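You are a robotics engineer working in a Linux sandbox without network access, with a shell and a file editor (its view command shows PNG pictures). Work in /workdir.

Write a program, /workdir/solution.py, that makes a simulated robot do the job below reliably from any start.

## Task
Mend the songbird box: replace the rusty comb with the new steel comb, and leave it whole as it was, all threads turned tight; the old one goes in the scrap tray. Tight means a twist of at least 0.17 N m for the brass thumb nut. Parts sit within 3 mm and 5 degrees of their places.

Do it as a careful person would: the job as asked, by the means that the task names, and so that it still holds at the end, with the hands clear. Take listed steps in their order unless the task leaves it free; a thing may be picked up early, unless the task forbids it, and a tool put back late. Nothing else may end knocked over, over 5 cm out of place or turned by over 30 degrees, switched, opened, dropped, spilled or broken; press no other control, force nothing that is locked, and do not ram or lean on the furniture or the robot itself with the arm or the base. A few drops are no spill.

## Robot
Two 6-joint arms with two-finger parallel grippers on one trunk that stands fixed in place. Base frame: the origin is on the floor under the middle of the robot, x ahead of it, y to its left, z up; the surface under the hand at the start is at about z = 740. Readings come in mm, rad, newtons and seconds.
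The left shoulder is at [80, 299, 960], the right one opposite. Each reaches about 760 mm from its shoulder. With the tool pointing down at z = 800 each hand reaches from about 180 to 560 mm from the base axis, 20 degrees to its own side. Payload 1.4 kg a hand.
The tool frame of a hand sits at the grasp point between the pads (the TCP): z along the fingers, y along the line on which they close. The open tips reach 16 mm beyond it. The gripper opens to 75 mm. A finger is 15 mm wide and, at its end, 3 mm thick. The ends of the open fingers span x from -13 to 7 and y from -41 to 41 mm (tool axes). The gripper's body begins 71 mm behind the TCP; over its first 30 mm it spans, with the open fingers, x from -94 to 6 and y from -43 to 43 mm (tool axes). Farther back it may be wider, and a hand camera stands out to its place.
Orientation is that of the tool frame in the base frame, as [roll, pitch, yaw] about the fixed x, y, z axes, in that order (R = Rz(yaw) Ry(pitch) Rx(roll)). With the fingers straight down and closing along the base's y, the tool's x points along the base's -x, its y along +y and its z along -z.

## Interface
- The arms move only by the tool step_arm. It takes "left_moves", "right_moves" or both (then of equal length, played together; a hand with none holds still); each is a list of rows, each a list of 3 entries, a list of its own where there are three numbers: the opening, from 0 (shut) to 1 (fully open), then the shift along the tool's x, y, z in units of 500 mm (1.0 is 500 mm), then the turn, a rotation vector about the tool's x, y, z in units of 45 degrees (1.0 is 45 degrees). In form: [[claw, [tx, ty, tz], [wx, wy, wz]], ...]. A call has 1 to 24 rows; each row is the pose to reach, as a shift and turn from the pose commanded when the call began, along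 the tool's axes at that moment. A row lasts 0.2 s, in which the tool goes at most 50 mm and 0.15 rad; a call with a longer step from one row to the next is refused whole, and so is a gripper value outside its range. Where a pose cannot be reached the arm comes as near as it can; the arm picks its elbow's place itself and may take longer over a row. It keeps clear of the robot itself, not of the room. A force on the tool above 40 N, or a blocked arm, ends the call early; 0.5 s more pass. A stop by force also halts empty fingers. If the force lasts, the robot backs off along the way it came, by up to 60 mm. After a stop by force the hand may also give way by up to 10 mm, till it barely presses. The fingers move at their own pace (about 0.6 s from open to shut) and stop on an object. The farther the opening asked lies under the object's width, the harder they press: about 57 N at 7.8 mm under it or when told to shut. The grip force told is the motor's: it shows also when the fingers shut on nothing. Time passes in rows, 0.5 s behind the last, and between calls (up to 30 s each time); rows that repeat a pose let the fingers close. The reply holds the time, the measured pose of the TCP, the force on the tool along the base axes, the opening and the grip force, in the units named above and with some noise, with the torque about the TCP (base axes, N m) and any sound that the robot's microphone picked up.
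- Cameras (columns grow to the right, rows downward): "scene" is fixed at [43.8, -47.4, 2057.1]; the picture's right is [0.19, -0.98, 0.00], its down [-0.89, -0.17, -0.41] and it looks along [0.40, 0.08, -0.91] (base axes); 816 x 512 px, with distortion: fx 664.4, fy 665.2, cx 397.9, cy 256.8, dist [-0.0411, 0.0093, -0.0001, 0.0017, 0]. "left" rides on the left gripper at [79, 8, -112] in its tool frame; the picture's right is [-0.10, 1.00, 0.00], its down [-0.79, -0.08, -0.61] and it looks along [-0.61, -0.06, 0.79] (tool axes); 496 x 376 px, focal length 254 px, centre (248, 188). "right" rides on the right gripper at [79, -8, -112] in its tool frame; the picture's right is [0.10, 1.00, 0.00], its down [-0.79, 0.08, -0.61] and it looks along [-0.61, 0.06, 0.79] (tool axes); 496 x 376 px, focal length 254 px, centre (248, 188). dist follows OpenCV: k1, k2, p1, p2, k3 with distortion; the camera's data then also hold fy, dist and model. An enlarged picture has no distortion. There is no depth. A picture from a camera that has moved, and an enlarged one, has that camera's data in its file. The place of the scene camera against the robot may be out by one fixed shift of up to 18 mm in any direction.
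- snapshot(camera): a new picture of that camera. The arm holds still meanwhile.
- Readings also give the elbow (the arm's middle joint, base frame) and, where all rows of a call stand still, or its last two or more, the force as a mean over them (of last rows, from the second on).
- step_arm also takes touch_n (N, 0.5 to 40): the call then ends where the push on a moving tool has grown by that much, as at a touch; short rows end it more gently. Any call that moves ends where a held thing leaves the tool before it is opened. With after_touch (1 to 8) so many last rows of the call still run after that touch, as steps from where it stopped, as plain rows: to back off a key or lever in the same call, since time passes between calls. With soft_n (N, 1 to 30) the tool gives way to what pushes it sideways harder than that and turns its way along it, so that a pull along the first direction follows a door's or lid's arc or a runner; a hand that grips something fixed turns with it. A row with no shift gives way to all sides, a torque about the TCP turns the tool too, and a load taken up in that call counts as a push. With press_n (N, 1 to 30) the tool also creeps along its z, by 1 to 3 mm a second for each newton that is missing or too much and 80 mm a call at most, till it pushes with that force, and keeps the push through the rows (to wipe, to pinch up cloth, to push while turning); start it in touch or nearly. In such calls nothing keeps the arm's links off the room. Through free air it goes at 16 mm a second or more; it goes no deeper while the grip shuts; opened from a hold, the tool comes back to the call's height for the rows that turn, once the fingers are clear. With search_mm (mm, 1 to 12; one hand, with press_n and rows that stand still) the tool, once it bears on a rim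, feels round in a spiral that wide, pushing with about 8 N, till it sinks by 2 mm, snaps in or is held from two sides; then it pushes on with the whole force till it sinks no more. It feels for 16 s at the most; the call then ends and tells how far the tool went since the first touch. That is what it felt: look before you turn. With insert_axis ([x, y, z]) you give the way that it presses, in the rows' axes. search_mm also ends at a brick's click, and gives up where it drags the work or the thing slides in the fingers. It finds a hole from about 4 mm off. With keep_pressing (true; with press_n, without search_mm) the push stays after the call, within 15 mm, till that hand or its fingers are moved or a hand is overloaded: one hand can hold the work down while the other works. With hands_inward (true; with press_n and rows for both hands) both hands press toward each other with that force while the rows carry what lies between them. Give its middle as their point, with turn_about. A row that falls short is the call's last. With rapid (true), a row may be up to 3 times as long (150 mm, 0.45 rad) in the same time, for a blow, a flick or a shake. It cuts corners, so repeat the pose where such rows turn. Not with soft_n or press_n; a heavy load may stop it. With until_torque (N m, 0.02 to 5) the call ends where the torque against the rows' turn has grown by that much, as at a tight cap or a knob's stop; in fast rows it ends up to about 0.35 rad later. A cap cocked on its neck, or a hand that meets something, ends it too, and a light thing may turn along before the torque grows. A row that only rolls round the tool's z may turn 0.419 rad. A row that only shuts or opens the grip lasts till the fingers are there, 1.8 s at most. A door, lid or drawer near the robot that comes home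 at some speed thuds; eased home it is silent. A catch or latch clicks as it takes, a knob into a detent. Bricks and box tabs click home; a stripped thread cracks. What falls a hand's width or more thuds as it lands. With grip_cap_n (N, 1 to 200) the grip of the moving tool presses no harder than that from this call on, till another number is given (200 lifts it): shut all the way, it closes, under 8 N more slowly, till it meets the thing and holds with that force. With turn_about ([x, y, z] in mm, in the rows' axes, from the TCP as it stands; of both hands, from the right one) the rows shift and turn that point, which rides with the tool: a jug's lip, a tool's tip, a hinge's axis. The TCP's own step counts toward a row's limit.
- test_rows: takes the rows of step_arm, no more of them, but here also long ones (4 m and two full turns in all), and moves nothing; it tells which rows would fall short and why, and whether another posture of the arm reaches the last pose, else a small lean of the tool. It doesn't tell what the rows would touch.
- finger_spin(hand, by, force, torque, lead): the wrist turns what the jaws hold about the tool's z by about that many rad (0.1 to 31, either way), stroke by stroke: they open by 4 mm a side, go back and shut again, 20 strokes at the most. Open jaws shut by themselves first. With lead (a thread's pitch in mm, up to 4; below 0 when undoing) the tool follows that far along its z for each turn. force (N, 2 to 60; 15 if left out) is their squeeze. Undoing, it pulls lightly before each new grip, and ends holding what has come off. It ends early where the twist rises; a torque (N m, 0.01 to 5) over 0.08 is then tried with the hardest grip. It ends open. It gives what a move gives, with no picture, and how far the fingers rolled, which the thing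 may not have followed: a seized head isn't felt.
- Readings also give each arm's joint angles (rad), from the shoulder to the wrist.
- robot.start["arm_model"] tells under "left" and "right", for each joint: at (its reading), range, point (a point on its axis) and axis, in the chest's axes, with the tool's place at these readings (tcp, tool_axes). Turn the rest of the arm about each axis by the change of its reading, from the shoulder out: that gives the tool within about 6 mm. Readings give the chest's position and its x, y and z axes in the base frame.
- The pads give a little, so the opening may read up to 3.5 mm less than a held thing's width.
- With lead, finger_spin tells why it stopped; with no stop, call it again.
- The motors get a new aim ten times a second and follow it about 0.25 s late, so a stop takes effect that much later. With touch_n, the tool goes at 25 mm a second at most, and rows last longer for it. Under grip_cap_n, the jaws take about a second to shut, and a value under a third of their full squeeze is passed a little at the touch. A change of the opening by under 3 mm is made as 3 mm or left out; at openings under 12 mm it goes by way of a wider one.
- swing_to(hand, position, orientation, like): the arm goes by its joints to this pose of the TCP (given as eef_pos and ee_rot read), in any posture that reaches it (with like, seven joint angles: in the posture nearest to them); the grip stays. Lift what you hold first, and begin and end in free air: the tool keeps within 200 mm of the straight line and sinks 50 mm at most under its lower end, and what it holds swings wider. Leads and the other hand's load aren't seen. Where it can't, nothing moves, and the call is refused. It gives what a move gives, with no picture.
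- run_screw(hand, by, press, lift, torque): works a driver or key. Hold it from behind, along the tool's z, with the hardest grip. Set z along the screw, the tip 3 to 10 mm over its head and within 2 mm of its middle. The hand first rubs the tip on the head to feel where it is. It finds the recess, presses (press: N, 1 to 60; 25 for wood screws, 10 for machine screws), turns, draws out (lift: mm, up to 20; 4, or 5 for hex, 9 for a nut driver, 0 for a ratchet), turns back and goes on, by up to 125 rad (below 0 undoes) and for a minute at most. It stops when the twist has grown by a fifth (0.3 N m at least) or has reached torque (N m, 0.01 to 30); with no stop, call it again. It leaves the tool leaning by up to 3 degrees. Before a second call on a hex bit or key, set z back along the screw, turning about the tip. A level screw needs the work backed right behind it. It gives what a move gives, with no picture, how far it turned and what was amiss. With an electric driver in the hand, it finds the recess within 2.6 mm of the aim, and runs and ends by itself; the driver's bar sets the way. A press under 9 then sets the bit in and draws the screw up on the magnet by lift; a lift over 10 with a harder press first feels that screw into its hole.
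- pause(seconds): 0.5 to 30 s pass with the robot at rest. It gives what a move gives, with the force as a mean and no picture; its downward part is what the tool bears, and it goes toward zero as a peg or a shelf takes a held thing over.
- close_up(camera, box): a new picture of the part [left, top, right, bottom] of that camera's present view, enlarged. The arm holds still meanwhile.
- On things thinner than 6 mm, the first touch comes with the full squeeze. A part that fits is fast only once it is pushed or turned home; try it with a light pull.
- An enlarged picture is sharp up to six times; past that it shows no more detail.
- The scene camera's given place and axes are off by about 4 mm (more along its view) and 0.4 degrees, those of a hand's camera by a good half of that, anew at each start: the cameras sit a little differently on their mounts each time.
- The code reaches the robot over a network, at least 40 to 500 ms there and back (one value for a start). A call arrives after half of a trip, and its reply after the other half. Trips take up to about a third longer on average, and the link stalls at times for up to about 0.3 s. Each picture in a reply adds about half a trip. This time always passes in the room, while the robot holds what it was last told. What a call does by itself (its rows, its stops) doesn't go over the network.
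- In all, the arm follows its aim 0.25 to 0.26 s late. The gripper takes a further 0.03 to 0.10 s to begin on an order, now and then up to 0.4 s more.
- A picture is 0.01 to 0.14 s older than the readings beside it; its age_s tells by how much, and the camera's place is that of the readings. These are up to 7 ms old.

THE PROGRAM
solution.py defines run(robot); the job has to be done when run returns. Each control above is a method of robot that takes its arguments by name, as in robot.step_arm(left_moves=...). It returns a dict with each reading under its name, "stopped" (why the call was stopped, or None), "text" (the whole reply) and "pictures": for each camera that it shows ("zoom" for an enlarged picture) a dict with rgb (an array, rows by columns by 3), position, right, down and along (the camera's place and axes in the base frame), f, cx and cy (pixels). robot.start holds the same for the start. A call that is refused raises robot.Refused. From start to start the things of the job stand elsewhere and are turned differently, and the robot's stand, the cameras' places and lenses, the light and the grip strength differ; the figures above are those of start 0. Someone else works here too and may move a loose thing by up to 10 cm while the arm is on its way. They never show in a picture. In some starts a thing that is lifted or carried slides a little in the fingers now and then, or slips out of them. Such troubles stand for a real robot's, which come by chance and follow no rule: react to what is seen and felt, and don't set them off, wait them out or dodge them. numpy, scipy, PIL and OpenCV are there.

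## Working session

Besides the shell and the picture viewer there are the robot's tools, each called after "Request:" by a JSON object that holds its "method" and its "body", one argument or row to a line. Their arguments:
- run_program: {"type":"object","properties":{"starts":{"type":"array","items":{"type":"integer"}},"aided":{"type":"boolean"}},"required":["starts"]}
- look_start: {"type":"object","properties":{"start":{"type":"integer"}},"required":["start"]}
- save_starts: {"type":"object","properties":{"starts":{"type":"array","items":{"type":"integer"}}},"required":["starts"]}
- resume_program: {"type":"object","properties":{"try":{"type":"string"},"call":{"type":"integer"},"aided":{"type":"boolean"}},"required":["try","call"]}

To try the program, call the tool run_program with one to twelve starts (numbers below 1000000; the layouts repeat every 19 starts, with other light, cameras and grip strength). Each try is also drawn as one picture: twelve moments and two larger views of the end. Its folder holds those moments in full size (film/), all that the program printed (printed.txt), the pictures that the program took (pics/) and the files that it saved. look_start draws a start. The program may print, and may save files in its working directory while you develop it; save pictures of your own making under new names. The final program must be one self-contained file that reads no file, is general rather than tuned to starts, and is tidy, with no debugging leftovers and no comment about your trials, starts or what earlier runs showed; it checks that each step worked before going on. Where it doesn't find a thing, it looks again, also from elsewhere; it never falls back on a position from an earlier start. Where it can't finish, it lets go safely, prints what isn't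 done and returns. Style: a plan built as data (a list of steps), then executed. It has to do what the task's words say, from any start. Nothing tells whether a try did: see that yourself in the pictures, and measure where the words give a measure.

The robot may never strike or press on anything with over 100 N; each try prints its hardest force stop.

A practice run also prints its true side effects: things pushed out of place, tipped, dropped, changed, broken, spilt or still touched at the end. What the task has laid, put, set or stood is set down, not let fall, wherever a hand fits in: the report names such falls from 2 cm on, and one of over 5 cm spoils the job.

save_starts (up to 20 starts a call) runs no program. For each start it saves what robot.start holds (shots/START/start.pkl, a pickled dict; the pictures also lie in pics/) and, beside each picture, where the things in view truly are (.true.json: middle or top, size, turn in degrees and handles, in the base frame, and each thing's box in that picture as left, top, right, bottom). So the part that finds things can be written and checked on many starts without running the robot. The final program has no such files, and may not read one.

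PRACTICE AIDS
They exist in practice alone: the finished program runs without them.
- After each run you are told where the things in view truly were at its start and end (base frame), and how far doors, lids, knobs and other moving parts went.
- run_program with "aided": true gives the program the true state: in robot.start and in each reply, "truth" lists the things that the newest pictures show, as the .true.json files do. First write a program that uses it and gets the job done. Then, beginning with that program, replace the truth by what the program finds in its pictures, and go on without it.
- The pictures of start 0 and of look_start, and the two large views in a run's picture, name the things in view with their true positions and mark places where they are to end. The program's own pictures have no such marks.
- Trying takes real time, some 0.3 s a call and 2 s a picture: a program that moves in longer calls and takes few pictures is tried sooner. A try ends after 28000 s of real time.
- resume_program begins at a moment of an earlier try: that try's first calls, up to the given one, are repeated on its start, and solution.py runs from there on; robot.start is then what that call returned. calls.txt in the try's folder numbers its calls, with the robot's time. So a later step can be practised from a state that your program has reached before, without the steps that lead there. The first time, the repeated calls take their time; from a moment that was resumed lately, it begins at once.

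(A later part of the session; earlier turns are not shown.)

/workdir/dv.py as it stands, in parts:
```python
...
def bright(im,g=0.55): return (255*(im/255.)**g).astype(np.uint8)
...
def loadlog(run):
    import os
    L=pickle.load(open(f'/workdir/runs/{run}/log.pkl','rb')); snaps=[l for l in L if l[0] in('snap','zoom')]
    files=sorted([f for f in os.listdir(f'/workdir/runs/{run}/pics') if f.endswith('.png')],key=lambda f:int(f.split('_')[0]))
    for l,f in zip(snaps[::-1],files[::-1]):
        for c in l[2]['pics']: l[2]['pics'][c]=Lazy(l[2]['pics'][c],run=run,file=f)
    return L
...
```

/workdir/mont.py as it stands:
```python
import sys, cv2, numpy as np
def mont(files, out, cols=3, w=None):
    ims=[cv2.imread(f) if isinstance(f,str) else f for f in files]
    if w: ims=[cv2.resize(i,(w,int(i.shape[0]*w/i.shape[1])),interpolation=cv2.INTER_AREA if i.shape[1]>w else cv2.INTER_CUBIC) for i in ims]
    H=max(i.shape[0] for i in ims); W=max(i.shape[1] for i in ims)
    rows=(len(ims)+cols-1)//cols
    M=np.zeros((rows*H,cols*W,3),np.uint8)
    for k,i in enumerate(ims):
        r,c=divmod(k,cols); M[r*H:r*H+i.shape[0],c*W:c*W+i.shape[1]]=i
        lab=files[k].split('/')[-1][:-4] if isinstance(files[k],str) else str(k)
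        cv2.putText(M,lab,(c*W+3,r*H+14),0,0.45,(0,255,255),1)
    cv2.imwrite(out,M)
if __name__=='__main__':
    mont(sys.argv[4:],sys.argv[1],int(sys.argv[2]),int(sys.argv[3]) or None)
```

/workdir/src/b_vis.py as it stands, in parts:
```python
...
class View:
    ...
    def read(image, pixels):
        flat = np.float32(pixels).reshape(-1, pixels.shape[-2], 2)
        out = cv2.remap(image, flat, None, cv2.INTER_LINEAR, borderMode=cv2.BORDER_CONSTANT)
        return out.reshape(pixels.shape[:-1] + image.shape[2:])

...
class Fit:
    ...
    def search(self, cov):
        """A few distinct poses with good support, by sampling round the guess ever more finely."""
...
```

View /workdir/v/a.png

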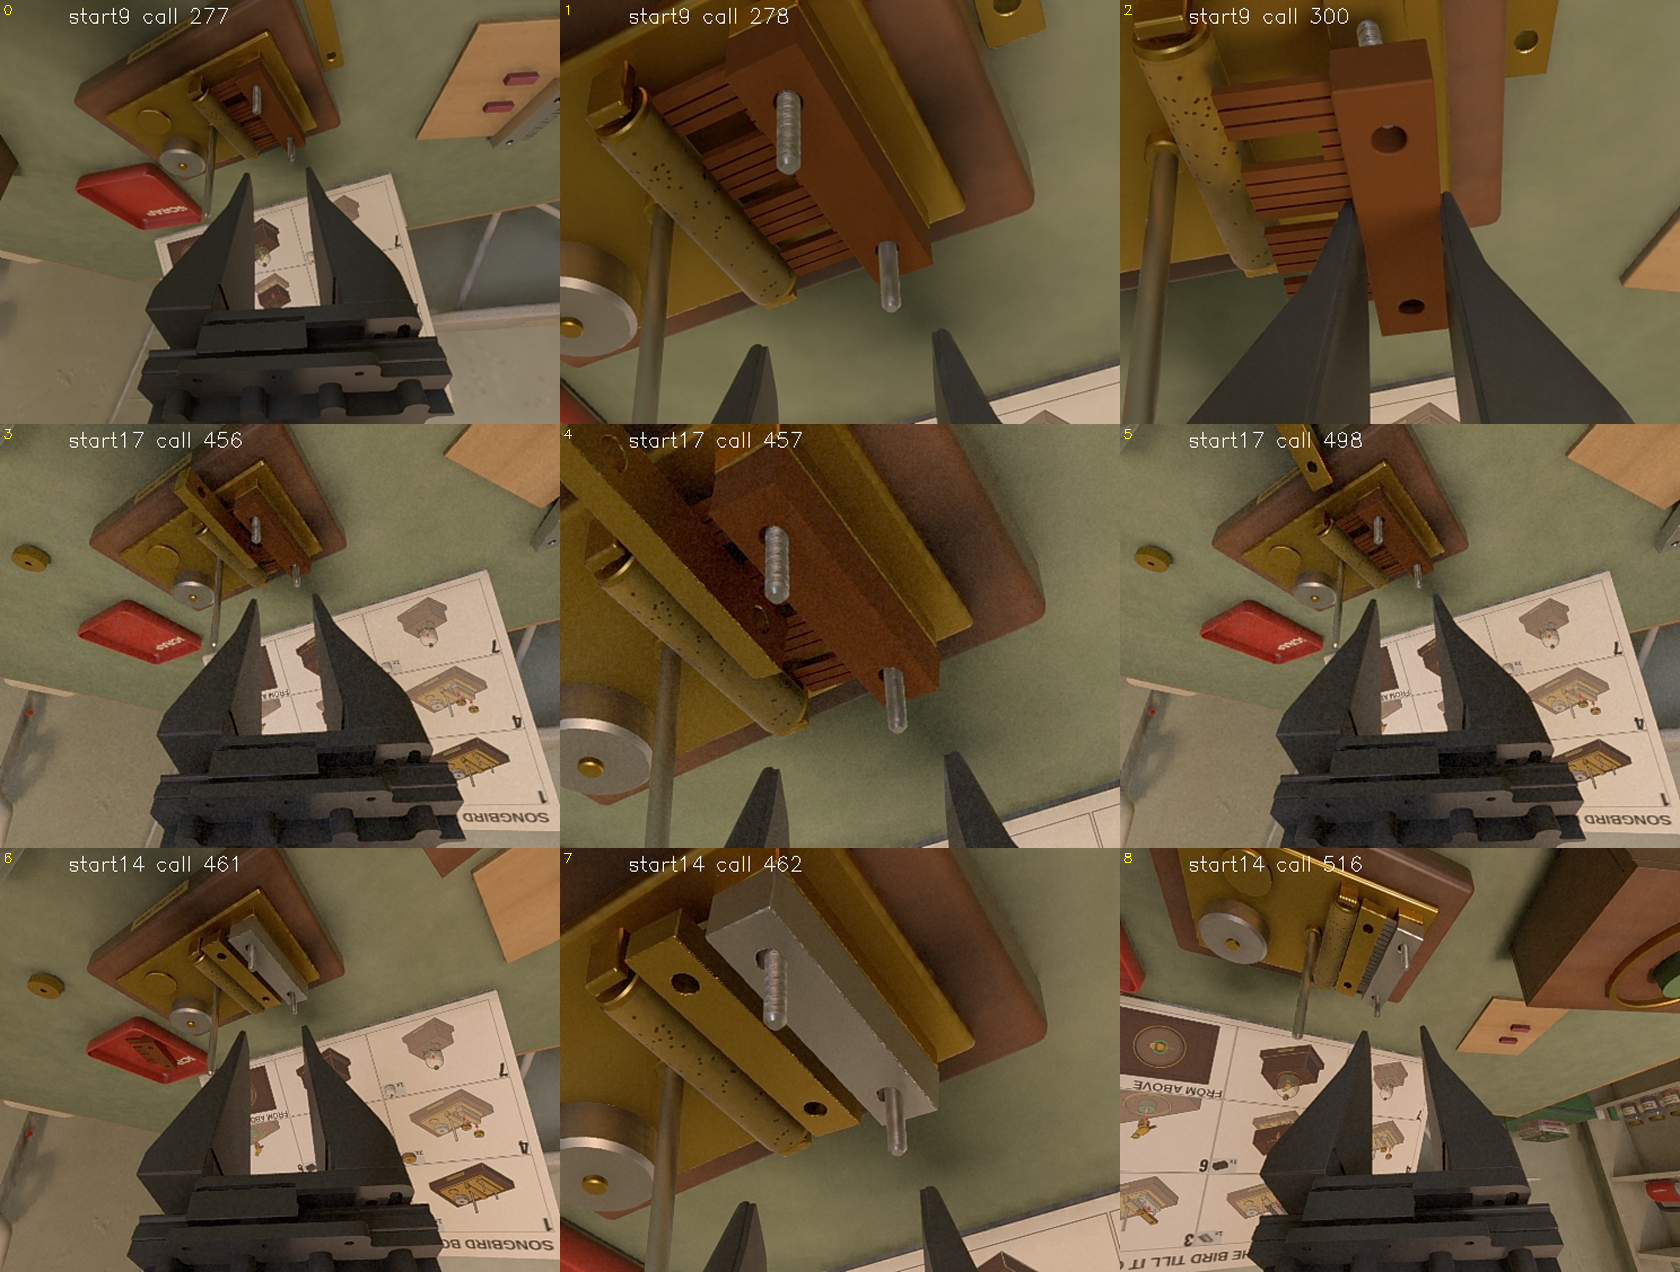

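```bash
cd /workdir && python - <<'E'
import glob,re
for d in sorted(glob.glob('runs/0[12]*_start1[0-9][0-9]')+glob.glob('runs/032*')+glob.glob('runs/030*')+glob.glob('runs/033*')):
    try: L=open(d+'/dbg.txt').read().split('\n')
    except: continue
    for i,l in enumerate(L):
        if 'slipped' in l and 'TROUBLE' in l:
            if any('LET FALL' in x for x in L[max(0,i-4):i]): continue
            prev=[x for x in L[max(0,i-12):i] if x.startswith('#')][-3:]
            print(d[5:],l[11:70],'|',' ; '.join(re.sub(r' F=.*? w=',' w=',re.sub(r' t=\d+','',x))[:110] for x in prev[-3:-1]))
E
```

```text
024_start107 put the steel comb on the steel comb slipped out of the fin | #286 24r  p=[365.0, 469.0, 899.9] w=17.0  ; #287 15r  p=[267.5, 396.6, 787.1] w=0.0 stopped in row 15 (left hand): the held thing left the tool; the comma
024_start107 turn the near nut on tight the near nut slipped out of the  | #448 3r  p=[337.7, 213.2, 781.4] w=23.0  ; #450 24r  p=[336.9, 212.2, 872.8] w=0.0 stopped in row 4 (left hand): the held thing left the tool; the comman
024_start108 put the cover on the cover slipped out of the fingers | #505 5r  p=[367.3, 391.1, 842.5] w=31.4  ; #506 2r  p=[372.6, 393.1, 851.2] w=0.0 stopped in row 2 (left hand): the held thing left the tool; the command
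025_start119 put the steel comb on the steel comb slipped out of the fin | #317 2r  p=[596.7, 406.2, 785.8] w=17.3 stops so far: 1, the hardest at 40 N ; #319 24r  p=[567.3, 355.1, 848.5] w=0.0 stops so far: 1, the hardest at 40 N | stopped in row 9 (left hand): t
026_start126 take the cover off the cover slipped out of the fingers | #150 6r  p=[477.9, 239.8, 855.9] w=31.2  ; #151 4r  p=[476.7, 239.8, 876.5] w=0.0 stopped in row 4 (left hand): the held thing left the tool; the command
026_start131 put the dome on the dome slipped out of the fingers | #879 3r  p=[351.1, 158.7, 851.3] w=17.1  ; #881 23r  p=[353.1, 159.1, 995.4] w=0.0 stopped in row 5 (left hand): the held thing left the tool; the comman
026_start135 take the far nut off the far nut slipped out of the fingers | #276 5r  p=[552.7, 196.9, 844.5] w=23.5  ; #277 3r  p=[551.0, 196.8, 856.3] w=0.0 stopped in row 3 (left hand): the held thing left the tool; the command
026_start135 take the bar off the bar slipped out of the fingers | #333 3r  p=[524.9, 198.9, 836.7] w=15.1  ; #335 17r  p=[527.5, 246.9, 865.8] w=0.0 stopped in row 4 (left hand): the held thing left the tool; the comman
030_start0 put the dome on the dome slipped out of the fingers | #913 6r  p=[364.1, 162.0, 844.6] w=17.0  ; #914 3r  p=[366.7, 161.1, 860.9] w=0.0 stopped in row 3 (left hand): the held thing left the tool; the command
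030_start7 take the dome off the dome slipped out of the fingers | #40 9r  p=[524.1, 137.0, 1006.4] w=17.2  ; #42 19r  p=[462.2, 115.6, 1025.7] w=0.0 stopped in row 7 (left hand): the held thing left the tool; the comman
030_start7 put the bar on the bar slipped out of the fingers | #471 3r  p=[474.1, 417.3, 780.0] w=14.8  ; #473 14r  p=[489.2, 393.8, 876.7] w=0.0 stopped in row 5 (left hand): the held thing left the tool; the comman
032_start140 put the rusty comb in the scrap tray the rusty comb slipped | #297 5r  p=[497.8, 195.1, 843.3] w=17.1  ; #299 22r  p=[512.6, -20.6, 923.4] w=0.0 heard: thud | stopped in row 17 (left hand): the held thing left the t
032_start143 put the steel comb on the steel comb slipped out of the fin | #378 24r  p=[395.7, 355.3, 873.5] w=17.5  ; #379 5r  p=[380.8, 358.9, 787.7] w=0.0 stopped in row 5 (left hand): the held thing left the tool; the command
032_start143 turn the near nut on tight the near nut slipped out of the  | #583 6r  p=[464.8, 390.5, 768.2] w=23.0  ; #584 3r  p=[463.5, 389.7, 779.2] w=0.0 stopped in row 3 (left hand): the held thing left the tool; the command
032_start143 turn the near nut on tight the near nut slipped out of the  | #610 3r  p=[451.4, 387.6, 779.5] w=23.8  ; #612 20r  p=[460.7, 356.9, 878.2] w=0.0 heard: thud | stopped in row 6 (left hand): the held thing left the to
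032_start143 turn the near nut on tight the near nut slipped out of the  | #640 2r  p=[451.4, 374.4, 779.3] w=23.8  ; #642 20r  p=[453.3, 367.7, 873.9] w=0.0 stopped in row 4 (left hand): the held thing left the tool; the comman
032_start147 take the far nut off the far nut slipped out of the fingers | #249 3r  p=[558.2, 247.3, 849.3] w=23.0  ; #251 24r  p=[516.8, 162.3, 904.5] w=0.0 heard: thud | stopped in row 10 (left hand): the held thing left the t
032_start147 put the steel comb on the steel comb slipped out of the fin | #500 2r  p=[590.3, 510.8, 774.7] w=17.3  ; #502 24r  p=[586.6, 513.5, 873.4] w=0.0 stopped in row 4 (left hand): the held thing left the tool; the comman
032_start149 take the cover off the cover slipped out of the fingers | #138 13r  p=[474.6, 192.0, 949.5] w=31.2  ; #142 17r  p=[335.0, -50.5, 852.3] w=0.0 stopped in row 17 (left hand): the held thing left the tool; the comma
033_start10 put the rusty comb in the scrap tray the rusty comb slipped | #324 5r  p=[493.9, 198.1, 838.3] w=17.1  ; #326 24r  p=[530.3, 113.4, 919.6] w=0.0 stopped in row 9 (left hand): the held thing left the tool; the comman
033_start12 take the dome off the dome slipped out of the fingers | #43 9r  p=[474.4, 240.9, 997.6] w=17.0  ; #45 15r  p=[438.9, 331.4, 1016.6] w=0.0 stopped in row 6 (left hand): the held thing left the tool; the comman
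033_start12 take the far nut off the far nut slipped out of the fingers | #312 3r  p=[502.5, 292.2, 844.4] w=22.9  ; #314 23r  p=[476.7, 386.3, 872.6] w=0.0 heard: thud | stopped in row 12 (left hand): the held thing left the t
033_start13 take the bar off the bar slipped out of the fingers | #282 3r  p=[526.5, 193.6, 840.8] w=15.2  ; #284 19r  p=[448.1, 46.1, 904.6] w=0.0 stopped in row 8 (left hand): the held thing left the tool; the command
033_start13 put the rusty comb in the scrap tray the rusty comb slipped | #412 5r  p=[482.0, 202.6, 800.2] w=17.6  ; #413 5r  p=[477.8, 203.9, 804.5] w=17.6 
033_start15 put the rusty comb in the scrap tray the rusty comb slipped | #500 4r  p=[486.4, 251.5, 791.0] w=17.8  ; #501 4r  p=[478.0, 251.8, 791.9] w=17.6 
033_start18 put the rusty comb in the scrap tray the rusty comb slipped | #463 5r  p=[492.8, 247.0, 805.9] w=17.5  ; #464 5r  p=[483.1, 248.2, 806.3] w=17.5 
033_start18 put the rusty comb in the scrap tray the rusty comb slipped | #491 3r  p=[473.0, 267.4, 801.9] w=18.0  ; #492 6r  p=[472.5, 267.1, 803.9] w=17.8 
033_start18 put the rusty comb in the scrap tray the rusty comb slipped | #516 6r  p=[466.5, 271.6, 804.9] w=17.5  ; #517 5r  p=[457.9, 272.1, 805.4] w=17.5 
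033_start18 put the rusty comb in the scrap tray the rusty comb slipped | #542 5r  p=[446.8, 294.3, 809.9] w=4.6  ; #543 5r  p=[441.5, 297.5, 810.2] w=4.6 
033_start8 take the dome off the dome slipped out of the fingers | #38 5r  p=[524.6, 138.4, 942.2] w=16.8  ; #39 9r  p=[525.8, 136.7, 990.6] w=0.0 stopped in row 8 (left hand): the held thing left the tool; the commande
033_start8 put the rusty comb in the scrap tray the rusty comb slipped | #420 4r  p=[478.1, 203.6, 799.5] w=17.9  ; #421 4r  p=[475.0, 204.5, 804.5] w=17.6 
```

```bash
cd /workdir && for s in 8 10 11 13 15 18; do echo "=== $s"; grep -nE "^(!!|== step [0-9]+r)|gauge (bar|rusty|steel)" runs/033_start$s/dbg.txt | grep -v "== step" | cut -c1-230 | head -40; done
```

```text
=== 8
47:!! FOUND steel comb (646,352,747,-41|7) mid [638. 342. 753.] [('steel comb', [635.0, 339.0, 750.0], -130.0, 7)]
71:!! TROUBLE take the dome off the dome slipped out of the fingers
385:!! LET FALL bar (479,245,851,1|2)
388:!! TROUBLE take the bar off the bar slipped out of the fingers
430:!! FOUND bar (521,338,742,-16|5) mid [522. 338. 746.] [('clamp bar', [526.0, 335.0, 744.0], 74.0, 180)]
475:!! LET FALL rusty comb (511,204,844,0|3)
478:!! TROUBLE put the rusty comb in the scrap tray the rusty comb slipped out of the fingers
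486:    gauge rusty comb share 0.46 n 528 [ -2.28  -0.52 -13.56 -10.7    0.16  -0.2 ]
507:!! TROUBLE put the rusty comb in the scrap tray the rusty comb slipped out of the fingers
514:    gauge rusty comb share 0.55 n 470 [ 1.59  0.72 -9.17 -7.97  0.15 -0.15]
529:!! TROUBLE put the rusty comb in the scrap tray the fingers missed the rusty comb
537:    gauge rusty comb share 0.45 n 556 [ -1.7   -0.16 -12.24 -10.05  -1.81   0.48]
757:!! FOUND rusty comb (501,270,754,112|179) mid [504. 282. 747.] [('rusty comb', [505.0, 277.0, 746.0], 76.0, 180)]
758:!! TROUBLE put the rusty comb in the scrap tray the rusty comb lies where the fingers can't take it
=== 10
47:!! FOUND steel comb (601,329,747,171|11) mid [603. 339. 756.] [('steel comb', [597.0, 347.0, 756.0], 83.0, 11)]
378:!! TROUBLE put the rusty comb in the scrap tray the rusty comb slipped out of the fingers
559:!! FOUND rusty comb (632,241,753,127|180) mid [643. 244. 747.] [('rusty comb', [639.0, 251.0, 746.0], 15.0, 180)]
560:!! TROUBLE put the rusty comb in the scrap tray the rusty comb lies where the fingers can't take it
602:!! FOUND rusty comb (632,238,753,79|180) mid [643. 241. 747.] [('rusty comb', [639.0, 251.0, 746.0], 15.0, 180)]
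603:!! TROUBLE put the rusty comb in the scrap tray the rusty comb lies where the fingers can't take it
730:!! FOUND rusty comb (632,239,753,109|180) mid [643. 242. 747.] [('rusty comb', [639.0, 251.0, 746.0], 15.0, 180)]
731:!! TROUBLE put the rusty comb in the scrap tray the rusty comb lies where the fingers can't take it
773:!! FOUND rusty comb (632,238,753,66|180) mid [643. 241. 747.] [('rusty comb', [639.0, 251.0, 746.0], 15.0, 180)]
774:!! TROUBLE put the rusty comb in the scrap tray the rusty comb lies where the fingers can't take it
=== 11
114:!! FOUND steel comb (644,398,750,-170|18) mid [643. 407. 759.] [('steel comb', [642.0, 402.0, 758.0], 101.0, 18)]
508:!! LET FALL steel comb (583,436,800,-169|18)
511:!! TROUBLE put the steel comb on the steel comb slipped out of the fingers
553:!! FOUND steel comb (571,443,745,-171|1) mid [570. 455. 751.] [('steel comb', [581.0, 449.0, 752.0], 98.0, 0)]
618:    gauge steel comb share 0.74 n 596 [-0.63 -0.45 -0.3  -0.52 -0.43 -0.05]
632:!! LET FALL bar (397,381,808,21|0)
635:!! TROUBLE put the bar on the bar slipped out of the fingers
=== 13
82:!! FOUND steel comb (565,372,746,73|10) mid [575. 369. 755.] [('steel comb', [576.0, 364.0, 756.0], -18.0, 8)]
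373:!! TROUBLE take the bar off the bar slipped out of the fingers
502:!! FOUND bar (520,207,777,-177|86) mid [520. 211. 777.] [('clamp bar', [528.0, 196.0, 825.0], -90.0, 1)]
503:!! TROUBLE take the bar off the bar lies where the fingers can't take it
511:    gauge bar share 0.70 n 225 [ -0.06   2.63 -16.45   9.22  -2.88   1.53]
542:!! TROUBLE take the bar off something is in the way of the bar
599:!! TROUBLE put the rusty comb in the scrap tray the fingers missed the rusty comb
607:    gauge rusty comb share 0.47 n 523 [ -2.14  -0.72 -13.99 -11.     0.27  -0.08]
626:!! TROUBLE put the rusty comb in the scrap tray the rusty comb slipped out of the fingers
633:    gauge rusty comb share 0.27 n 588 [-1.55 -0.12 -8.09 -4.31  0.2  -4.83]
=== 15
58:!! FOUND steel comb (580,425,747,134|11) mid [588. 432. 756.] [('steel comb', [579.0, 433.0, 756.0], 45.0, 11)]
449:!! LET FALL rusty comb (520,250,851,0|4)
452:!! TROUBLE put the rusty comb in the scrap tray the rusty comb slipped out of the fingers
461:    gauge rusty comb share 0.46 n 580 [ -1.82  -0.35 -12.6  -10.25  -1.2    0.32]
483:!! TROUBLE put the rusty comb in the scrap tray the rusty comb slipped out of the fingers
492:    gauge rusty comb share 0.27 n 617 [-3.57 -3.1  -4.3  -0.59  1.81 -7.22]
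1786:!! TROUBLE put the rusty comb in the scrap tray the rusty comb is nowhere to be seen
1795:    gauge rusty comb share 0.25 n 643 [-2.55 -1.76 -2.19  0.13  2.2  -6.45]
3103:!! FOUND rusty comb (492,227,764,173|4) mid [493. 238. 771.] [('rusty comb', [516.0, 226.0, 802.0], 148.0, 142)]
3104:!! TROUBLE put the rusty comb in the scrap tray the rusty comb lies where the fingers can't take it
3199:!! FOUND rusty comb (494,267,768,-4|12) mid [495. 255. 774.] [('rusty comb', [516.0, 226.0, 802.0], 148.0, 142)]
3200:!! TROUBLE put the rusty comb in the scrap tray the rusty comb lies where the fingers can't take it
4519:!! TROUBLE put the rusty comb in the scrap tray the rusty comb is nowhere to be seen
4614:!! FOUND rusty comb (477,225,790,174|1) mid [478. 236. 796.] [('rusty comb', [516.0, 226.0, 802.0], 148.0, 142)]
4626:!! TROUBLE put the rusty comb in the scrap tray the fingers missed the rusty comb
5951:!! TROUBLE put the rusty comb in the scrap tray the rusty comb is nowhere to be seen
=== 18
56:!! FOUND steel comb (596,397,750,-114|10) mid [585. 400. 757.] [('steel comb', [592.0, 410.0, 758.0], 157.0, 9)]
383:!! LET FALL bar (508,247,848,-0|2)
386:!! TROUBLE take the bar off the bar slipped out of the fingers
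394:    gauge bar share 0.49 n 366 [ -3.34   0.47 -10.09  -9.2    0.31  -0.59]
427:!! TROUBLE take the bar off something is in the way of the bar
438:!! TROUBLE take the bar off something is in the way of the bar
449:!! TROUBLE take the bar off something is in the way of the bar
460:!! TROUBLE take the bar off something is in the way of the bar
516:!! TROUBLE put the rusty comb in the scrap tray the fingers missed the rusty comb
524:    gauge rusty comb share 0.46 n 560 [ -1.42  -0.2  -12.37 -10.23  -2.11   0.54]
541:!! TROUBLE put the rusty comb in the scrap tray the rusty comb slipped out of the fingers
549:    gauge rusty comb share 0.64 n 402 [ -2.71  -0.58 -12.69 -14.75   1.39  -0.33]
565:!! TROUBLE put the rusty comb in the scrap tray the rusty comb slipped out of the fingers
573:    gauge rusty comb share 0.47 n 540 [ -2.61  -0.43 -11.56  -9.45  -0.75   0.13]
589:!! TROUBLE put the rusty comb in the scrap tray the rusty comb slipped out of the fingers
597:    gauge rusty comb share 0.51 n 487 [ -2.28  -0.54 -10.34  -7.92  -0.44   0.19]
614:!! TROUBLE put the rusty comb in the scrap tray the rusty comb slipped out of the fingers
622:    gauge rusty comb share 0.77 n 243 [  0.36  -0.02 -17.78  -0.21   1.12  -0.11]
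```

```bash
cd /workdir && for s in 15 8 10 13 11; do grep -nE "^== step [0-9]+r" runs/033_start$s/dbg.txt | cut -c1-60 | head -5 | tr '\n' ';'; echo; done; python - <<'E'
import dv,cv2,glob,re
ims=[]
for run,tag in (('033_start15','10r'),('033_start8','10r'),('033_start18','9r')):
    txt=open(f'runs/{run}/dbg.txt').read()
    n0=int(re.search(r'== step '+tag+r'(\d+)',txt)[1])
    try: L=dv.loadlog(run)
    except Exception as e: print(run,e); continue
    n=n0
    for k in range(2):
        n+=1
        while L[n][0]!='snap': n+=1
        im=list(L[n][2]['pics'].values())[0]['rgb'][:,:,::-1].copy(); im=dv.bright(im,0.7); cv2.putText(im,f'{run[4:]} call {n}',(60,20),0,0.6,(255,255,255),1); ims.append(im)
dv.mont(ims,'v/a.png',2,620)
E
ls runs/033_start8 | head -30; cat t31.py
```

```text
453:== step 10r463 at call 463 real 1043s cpu 52s: recover;484:== step 10r502 at call 502 real 1095s cpu 56s: recover;1787:== step 10r720 at call 720 real 3942s cpu 602s: recover;3105:== step 10r946 at call 946 real 4849s cpu 962s: recover;3201:== step 10r973 at call 973 real 4943s cpu 1001s: recove;
72:== step 4r40 at call 40 real 122s cpu 15s: recover;389:== step 9r336 at call 336 real 991s cpu 53s: recover;479:== step 10r388 at call 388 real 1097s cpu 65s: recover;508:== step 10r422 at call 422 real 1148s cpu 70s: recover;530:== step 10r448 at call 448 real 1187s cpu 75s: recover;
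379:== step 10r327 at call 327 real 971s cpu 55s: recover;561:== step 10r356 at call 356 real 1209s cpu 154s: recover;604:== step 10r364 at call 364 real 1260s cpu 169s: recover;732:== step 10r377 at call 377 real 1369s cpu 201s: recover;775:== step 10r385 at call 385 real 1422s cpu 216s: recover;
374:== step 9r285 at call 285 real 971s cpu 57s: recover;504:== step 9r301 at call 301 real 1045s cpu 84s: recover;543:== step 9r337 at call 337 real 1127s cpu 87s: recover;600:== step 10r386 at call 386 real 1228s cpu 95s: recover;627:== step 10r414 at call 414 real 1281s cpu 99s: recover;
512:== step 11r413 at call 413 real 1223s cpu 65s: recover;636:== step 12r493 at call 493 real 1456s cpu 87s: recover;
033_start8 [Errno 2] No such file or directory: '/workdir/runs/033_start8/log.pkl'
033_start18 [Errno 2] No such file or directory: '/workdir/runs/033_start18/log.pkl'
ck_0.pkl
ck_1.pkl
ck_10.pkl
ck_10r388.pkl
ck_10r422.pkl
ck_10r448.pkl
ck_10r492.pkl
ck_2.pkl
ck_3.pkl
ck_4.pkl
ck_4r40.pkl
ck_5.pkl
ck_6.pkl
ck_7.pkl
ck_8.pkl
ck_9.pkl
ck_9r336.pkl
dbg.txt
pics
printed.txt
solution.py
"t31.py NAME TAG N [box] : planner only, stand_up from random rests"
import sys,os,pickle,time,glob
os.environ['OMP_NUM_THREADS']=os.environ['OPENBLAS_NUM_THREADS']='1'
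sys.path.insert(0,'.')
import solution as S
from solution import *
S.log=lambda *a:0
def load(run,tag):
    job=thaw(pickle.load(open(f'runs/{run}/ck_{tag}.pkl','rb'))['job']); job.outlines={}; job.amiss=set(); job.pinch=PARTS['bar'].pinches[0]; return job
def pb(h): return f"p{np.arctan2(-h[2,0],-h[2,2])/DEG:.0f} b{np.arcsin(h[2,1])/DEG:.0f}"
def settle(name,spot):
    part=PARTS[name]; l=lean(spot)
    if 'nut' in name: k=0 if l<65 else 1 if l<110 else 2
    elif name=='bird': k=0 if l<20 else 1 if spot[2,0]>0 else 2
    elif name=='dome': k=0 if l<45 else 1
    else: k=int(np.argmax([r[2,:3]@spot[2,:3] for r in part.rests]))
    up=part.rests[k][2,:3]
    if part.symmetry==0 and k==1: up=unit(spot[2,:3]*[1,1,0])
    if name=='bar': up=np.eye(3)[1+np.argmax(np.abs(spot[2,1:3]))]; up=up*np.sign(up@spot[2,:3])
    R=turning(spot[:3,:3]@up,UP)@spot[:3,:3]
    return pose((*apply(spot,part.middle)[:2],TABLE))@part.resting(R)
def trial(job,name,T):
    part=PARTS[name]; job.seated.pop(name,None); job.lying.add(name); job.places[name]=T; out=[]
    for _ in range(5):
        if lean(job.where(name))<25 and not job.over_box(apply(job.where(name),part.middle)):
            g=job.choose_grasp(name); return g is not None,out+['pick' if g is not None else 'NO PICK']
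        try:
            t=time.process_time(); g,job.pinch=job.righting_grasp(name); hand=job.where(name)@g; t1=time.process_time()-t
            out.append(f"[{lean(job.where(name)):.0f} w{job.pinch.width:.0f} {pb(hand)} f{wrap(facing(hand)-job.bearing(hand[:3,3])):.0f} {t1:.0f}s")
            job.carry(name,hand); t=time.process_time(); spot=job.parking(); h=spot@inv(job.hold)
            out.append(f"-> {lean(spot):.0f} {pb(h)} ({spot[0,3]:.0f},{spot[1,3]:.0f}) {time.process_time()-t:.0f}s]")
            job.held=None; job.lying.add(name); job.places[name]=settle(name,spot)
        except Trouble as e: return False,out+[str(e)]
    return False,out
if __name__=='__main__':
    name,tag,N=sys.argv[1],sys.argv[2],int(sys.argv[3]); rng=np.random.default_rng(1); ok=0
    runs=[f'026_start{n}' for n in (126,127,129,130,131,132,133,134,136)]
    for i in range(N):
        job=load(runs[i%len(runs)],tag); part=PARTS[name]; c=job.where(name)[:3,3].copy(); job.lying.discard(name); job.seated.pop(name,None)
        while True:
            rest=part.rests[1+rng.integers(len(part.rests)-1)]
            T=level(*(c[:2]+rng.normal(size=2)*(30 if len(sys.argv)<5 else 70)),TABLE,rng.uniform(-180,180))@rest
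            gap=job.gap(apply(T,box_points(part.low,part.high,8)))
            if gap>0.5 and T[0,3]>NEAR_EDGE+10: break
        r,out=trial(job,name,T); ok+=r
        print('ok ' if r else 'BAD',txt(T),f'gap {gap:.0f}',' '.join(out),flush=True)
    print(ok,'of',N)
```

```bash
cd /workdir && ls runs/033_start8/pics | tail -5; grep -n "sight box" runs/033_start8/dbg.txt | sed -n '/pic/p' | awk -F: '$1>478' | head -3;  grep -n "sight box" runs/033_start18/dbg.txt | awk -F: '$1>386' | head -2; grep -n "sight box" runs/033_start13/dbg.txt | awk -F: '$1>374' | head -2; grep -n "sight box" runs/033_start15/dbg.txt | awk -F: '$1>452' | head -2; ls runs/033_start8/pics | head -12; cat dv.py | head -60
```

```text
542_zoom.png
544_zoom.json
544_zoom.png
549_left.json
549_left.png
485:  sight box fit70 pic[171, 174] share=0.60 n=1524 d=[-0.17  0.73  0.33  0.05  0.04  0.02]
490:  sight box fit71 pic[177, 179] share=0.47 n=1932 d=[ 0.58 -1.66 -0.08  0.06  0.06 -0.31]
494:  sight box fit72 pic[182, 184] share=0.44 n=1797 d=[ 0.21 -0.23  0.12  0.03  0.05 -0.15]
393:  sight box fit55 pic[162, 164] share=0.59 n=1820 d=[1.14 1.77 0.19 0.16 0.11 0.24]
397:  sight box fit56 pic[166, 167] share=0.60 n=2287 d=[-0.45 -0.77 -0.29 -0.06 -0.08 -0.26]
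510:  sight box fit56 pic[122, 124] share=0.61 n=1857 d=[ 0.98  2.22 -0.11  0.19 -0.03  0.09]
513:  sight box fit57 pic[125, 126] share=0.63 n=2380 d=[ 0.52 -1.45 -0.55 -0.09 -0.19 -0.18]
460:  sight box fit61 pic[276, 279] share=0.59 n=1557 d=[0.09 1.18 0.43 0.05 0.08 0.1 ]
465:  sight box fit62 pic[282, 285] share=0.49 n=1936 d=[ 0.4   0.47 -0.33  0.15  0.03 -0.25]
000_left.json
000_left.png
000_right.json
000_right.png
000_scene.json
000_scene.png
005_left.json
005_left.png
006_zoom.json
006_zoom.png
010_left.json
010_left.png
"dev helpers on top of src/"
import glob,pickle,json,time
for _f in sorted(glob.glob('/workdir/src/[a-y]_*.py')): exec(compile(open(_f).read(),_f,'exec'))
from mont import mont
np.set_printoptions(precision=2,suppress=True,linewidth=170)
def bright(im,g=0.55): return (255*(im/255.)**g).astype(np.uint8)
def campose(p): return pose(p['position'],Rotation.from_matrix(np.array([p['right'],p['down'],p['along']]).T).as_matrix())
def readpose(r,side='left'): return pose(r[side+'_eef_pos'],Rotation.from_euler('xyz',r[side+'_ee_rot']).as_matrix())
def overlay(view,items,k=2,others=(),im=None,gap=3):
    if im is None:
        im=bright(view.rgb[:,:,::-1]); im=np.where(view.free[...,None]>0,im,im*0.7+[40,0,0]).astype(np.uint8)
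        im=cv2.resize(im,None,fx=k,fy=k,interpolation=cv2.INTER_CUBIC)
    cols=[(0,255,0),(0,0,255),(255,255,0),(255,0,255),(0,255,255),(255,128,0)]
    for i,(shape,T) in enumerate(items):
        m=Marks(view,shape,T,list(others),gap)
        for u in view.pixels(apply(T,m.points)):
            u=np.round((u+0.5)*k-0.5).astype(int)
            if 0<=u[1]<im.shape[0] and 0<=u[0]<im.shape[1]: im[u[1],u[0]]=cols[i%6]
            if k>1: cv2.circle(im,tuple(u),1,cols[i%6],-1) if k>2 else None
    return im
class Lazy(dict):
    def __missing__(s,k):
        if k!='rgb': raise KeyError(k)
        return cv2.imread(f"/workdir/runs/{s['run']}/pics/{s['file']}")[:,:,::-1].copy()
def loadlog(run):
    import os
    L=pickle.load(open(f'/workdir/runs/{run}/log.pkl','rb')); snaps=[l for l in L if l[0] in('snap','zoom')]
    files=sorted([f for f in os.listdir(f'/workdir/runs/{run}/pics') if f.endswith('.png')],key=lambda f:int(f.split('_')[0]))
    for l,f in zip(snaps[::-1],files[::-1]):
        for c in l[2]['pics']: l[2]['pics'][c]=Lazy(l[2]['pics'][c],run=run,file=f)
    return L
def shots(run):
    L=loadlog(run); S=[]
    for l in L:
        if 'left_eef_pos' in l[2]: last=l[2]
        if l[0] in('snap','zoom'): S.append((list(l[2]['pics'].values())[0],last,l))
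    return L[0][2],S
def fingers(w):
    out=[]
    for s in(-1,1):
        P=np.array([[7,0,16],[7,2,16],[-9,0,16],[7,4,-5],[-25,0,-5],[-50,0,-35],[-94,0,-66],[7,0,-66],[7,25,-66],[7,24,-55],[-94,25,-66]],float)
        P[:,1]=s*(P[:,1]+w/2); out.append(P)
    out.append(np.array([[8,w/2-34,-64],[8,w/2+27,-64],[8,w/2+27,-85],[8,w/2-34,-85],[-30,w/2-34,-64],[-30,w/2+27,-64]],float))
    out.append(np.array([[8,-46,-72],[8,46,-72],[8,46,-120],[8,-46,-120]],float))
    return out
def paramfit(data,make,par,free,rounds=(4,3,2,2),pose_sigma=(5,3),show=True,par_sigma=3):
    """data: list of (view,key,arg,others); poses dict key->T given as par['_T']; make(par,arg)->shape"""
    from scipy.spatial import cKDTree
    Ts=par['_T']; keys=list(Ts); T0=dict(Ts); p0=np.array([par[k] for k in free],float)
    def dense(view,shape,T,step):
        eye=apply(inv(T),view.mount[:3,3])
        return [e[0] for part in shape for e in part.edges(eye,step)]
    for reach in rounds:
        Js=[];offs=[];ws=[]
        for view,key,arg,others in data:
            T=Ts[key]; shape=make(par,arg); m=Marks(view,shape,T,others,3)
            if len(m.points)<3: continue
            off,w,rates=m.measure(T,reach)
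            J=np.zeros((len(off),len(free)+6*len(keys))); i=len(free)+6*keys.index(key); J[:,i:i+6]=rates
            px=view.pixels(apply(T,m.points))
```

```bash
cd /workdir && python - <<'E'
import dv,cv2,glob,re,os
ims=[]
for run,idx in (('033_start15',(276,279)),('033_start8',(171,174)),('033_start18',(162,164)),('033_start13',(122,124))):
    files=sorted([f for f in os.listdir(f'runs/{run}/pics') if f.endswith('.png') and not f.startswith('000')],key=lambda f:int(f.split('_')[0]))
    for k in idx:
        im=dv.bright(cv2.imread(f'runs/{run}/pics/{files[k]}'),0.7); cv2.putText(im,f'{run[4:]} {files[k]}',(60,20),0,0.6,(255,255,255),1); ims.append(im)
dv.mont(ims,'v/a.png',4,480)
E
```

```text
(no output)
```

View /workdir/v/a.png

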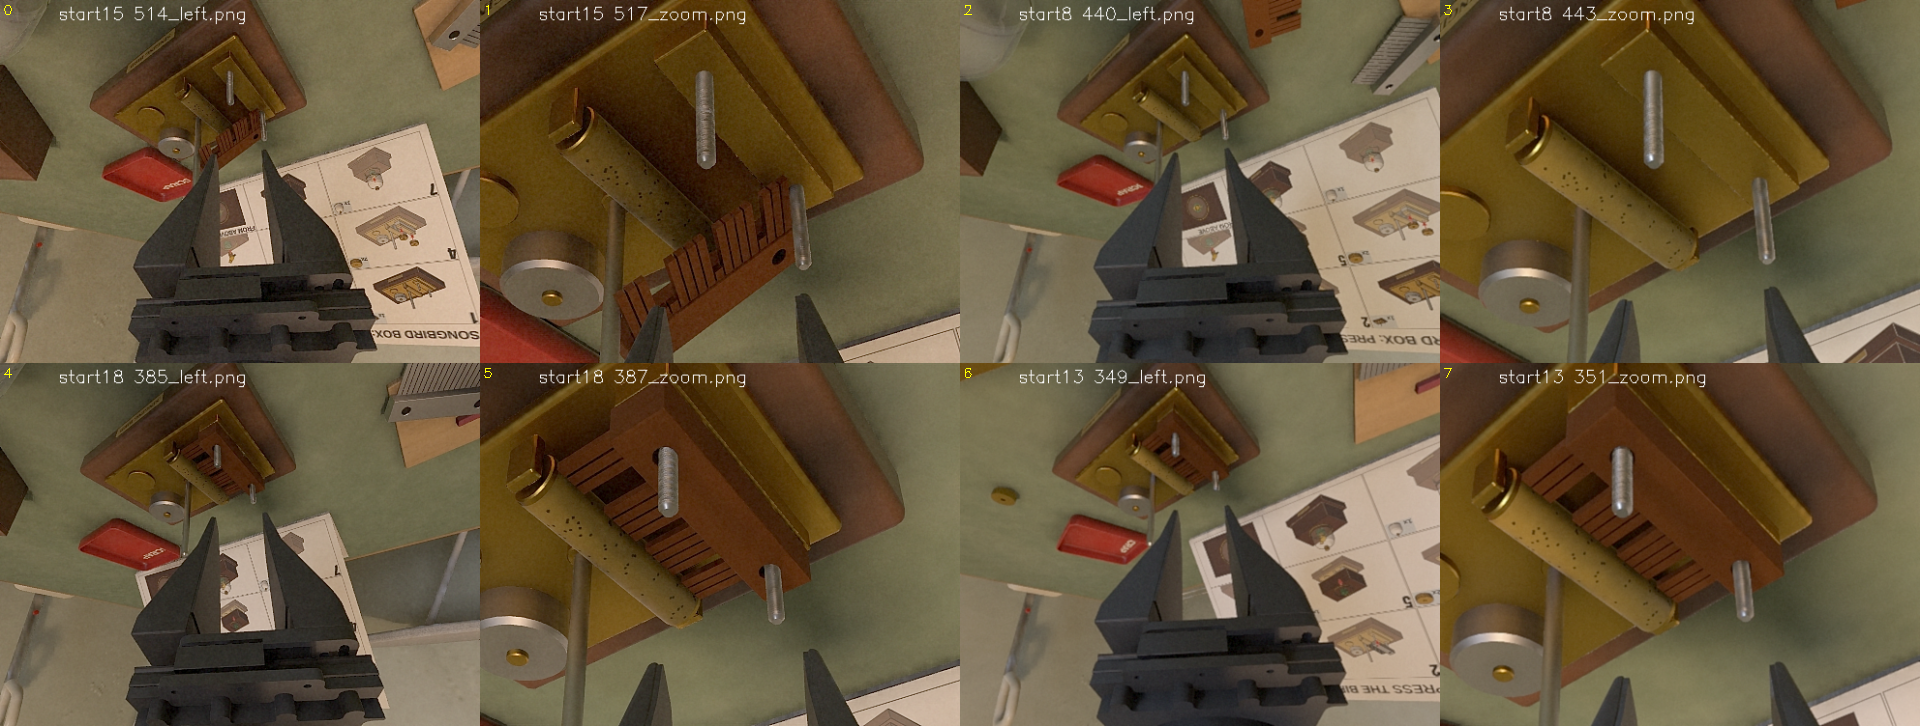

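```bash
cd /workdir && python - <<'E'
import glob,re,collections,numpy as np
S=collections.defaultdict(list); W=collections.defaultdict(list)
for d in sorted(glob.glob('runs/032*')):
    for l in open(d+'/dbg.txt'):
        m=re.match(r'\s+gauge (.*) share ([\d.]+) n (\d+) \[(.*)\]',l)
        if m: S[m[1]].append([float(m[2]),*map(float,m[4].split())])
np.set_printoptions(precision=2,suppress=True,linewidth=150)
for k,v in S.items():
    v=np.array(v); print(k,len(v),'share',np.percentile(v[:,0],[0,10,50]),'z',v[:,3].min(),v[:,3].max(),'xy',np.abs(v[:,1:3]).max())
E
cat sub.py
```

```text
near nut 140 share [0.35 0.43 0.57] z -0.98 0.58 xy 0.4
far nut 139 share [0.35 0.44 0.57] z -1.94 1.36 xy 0.35
steel comb 11 share [0.61 0.68 0.79] z -0.75 0.11 xy 1.01
bar 11 share [0.55 0.6  0.67] z -1.89 1.64 xy 1.46
cover 11 share [0.52 0.55 0.59] z -0.21 0.75 xy 1.51
bird 11 share [0.55 0.56 0.6 ] z -0.19 0.8 xy 1.71
dome 14 share [0.51 0.52 0.59] z -0.36 1.78 xy 2.94
def sub(p,*pairs):
    s=open(p).read()
    for a,b in pairs:
        assert s.count(a)==1,(p,a,s.count(a))
        s=s.replace(a,b)
    open(p,'w').write(s)
def between(p,a,b,new):
    s=open(p).read(); i=s.index(a); j=s.index(b,i) if b else len(s); open(p,'w').write(s[:i]+new+s[j:])
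```

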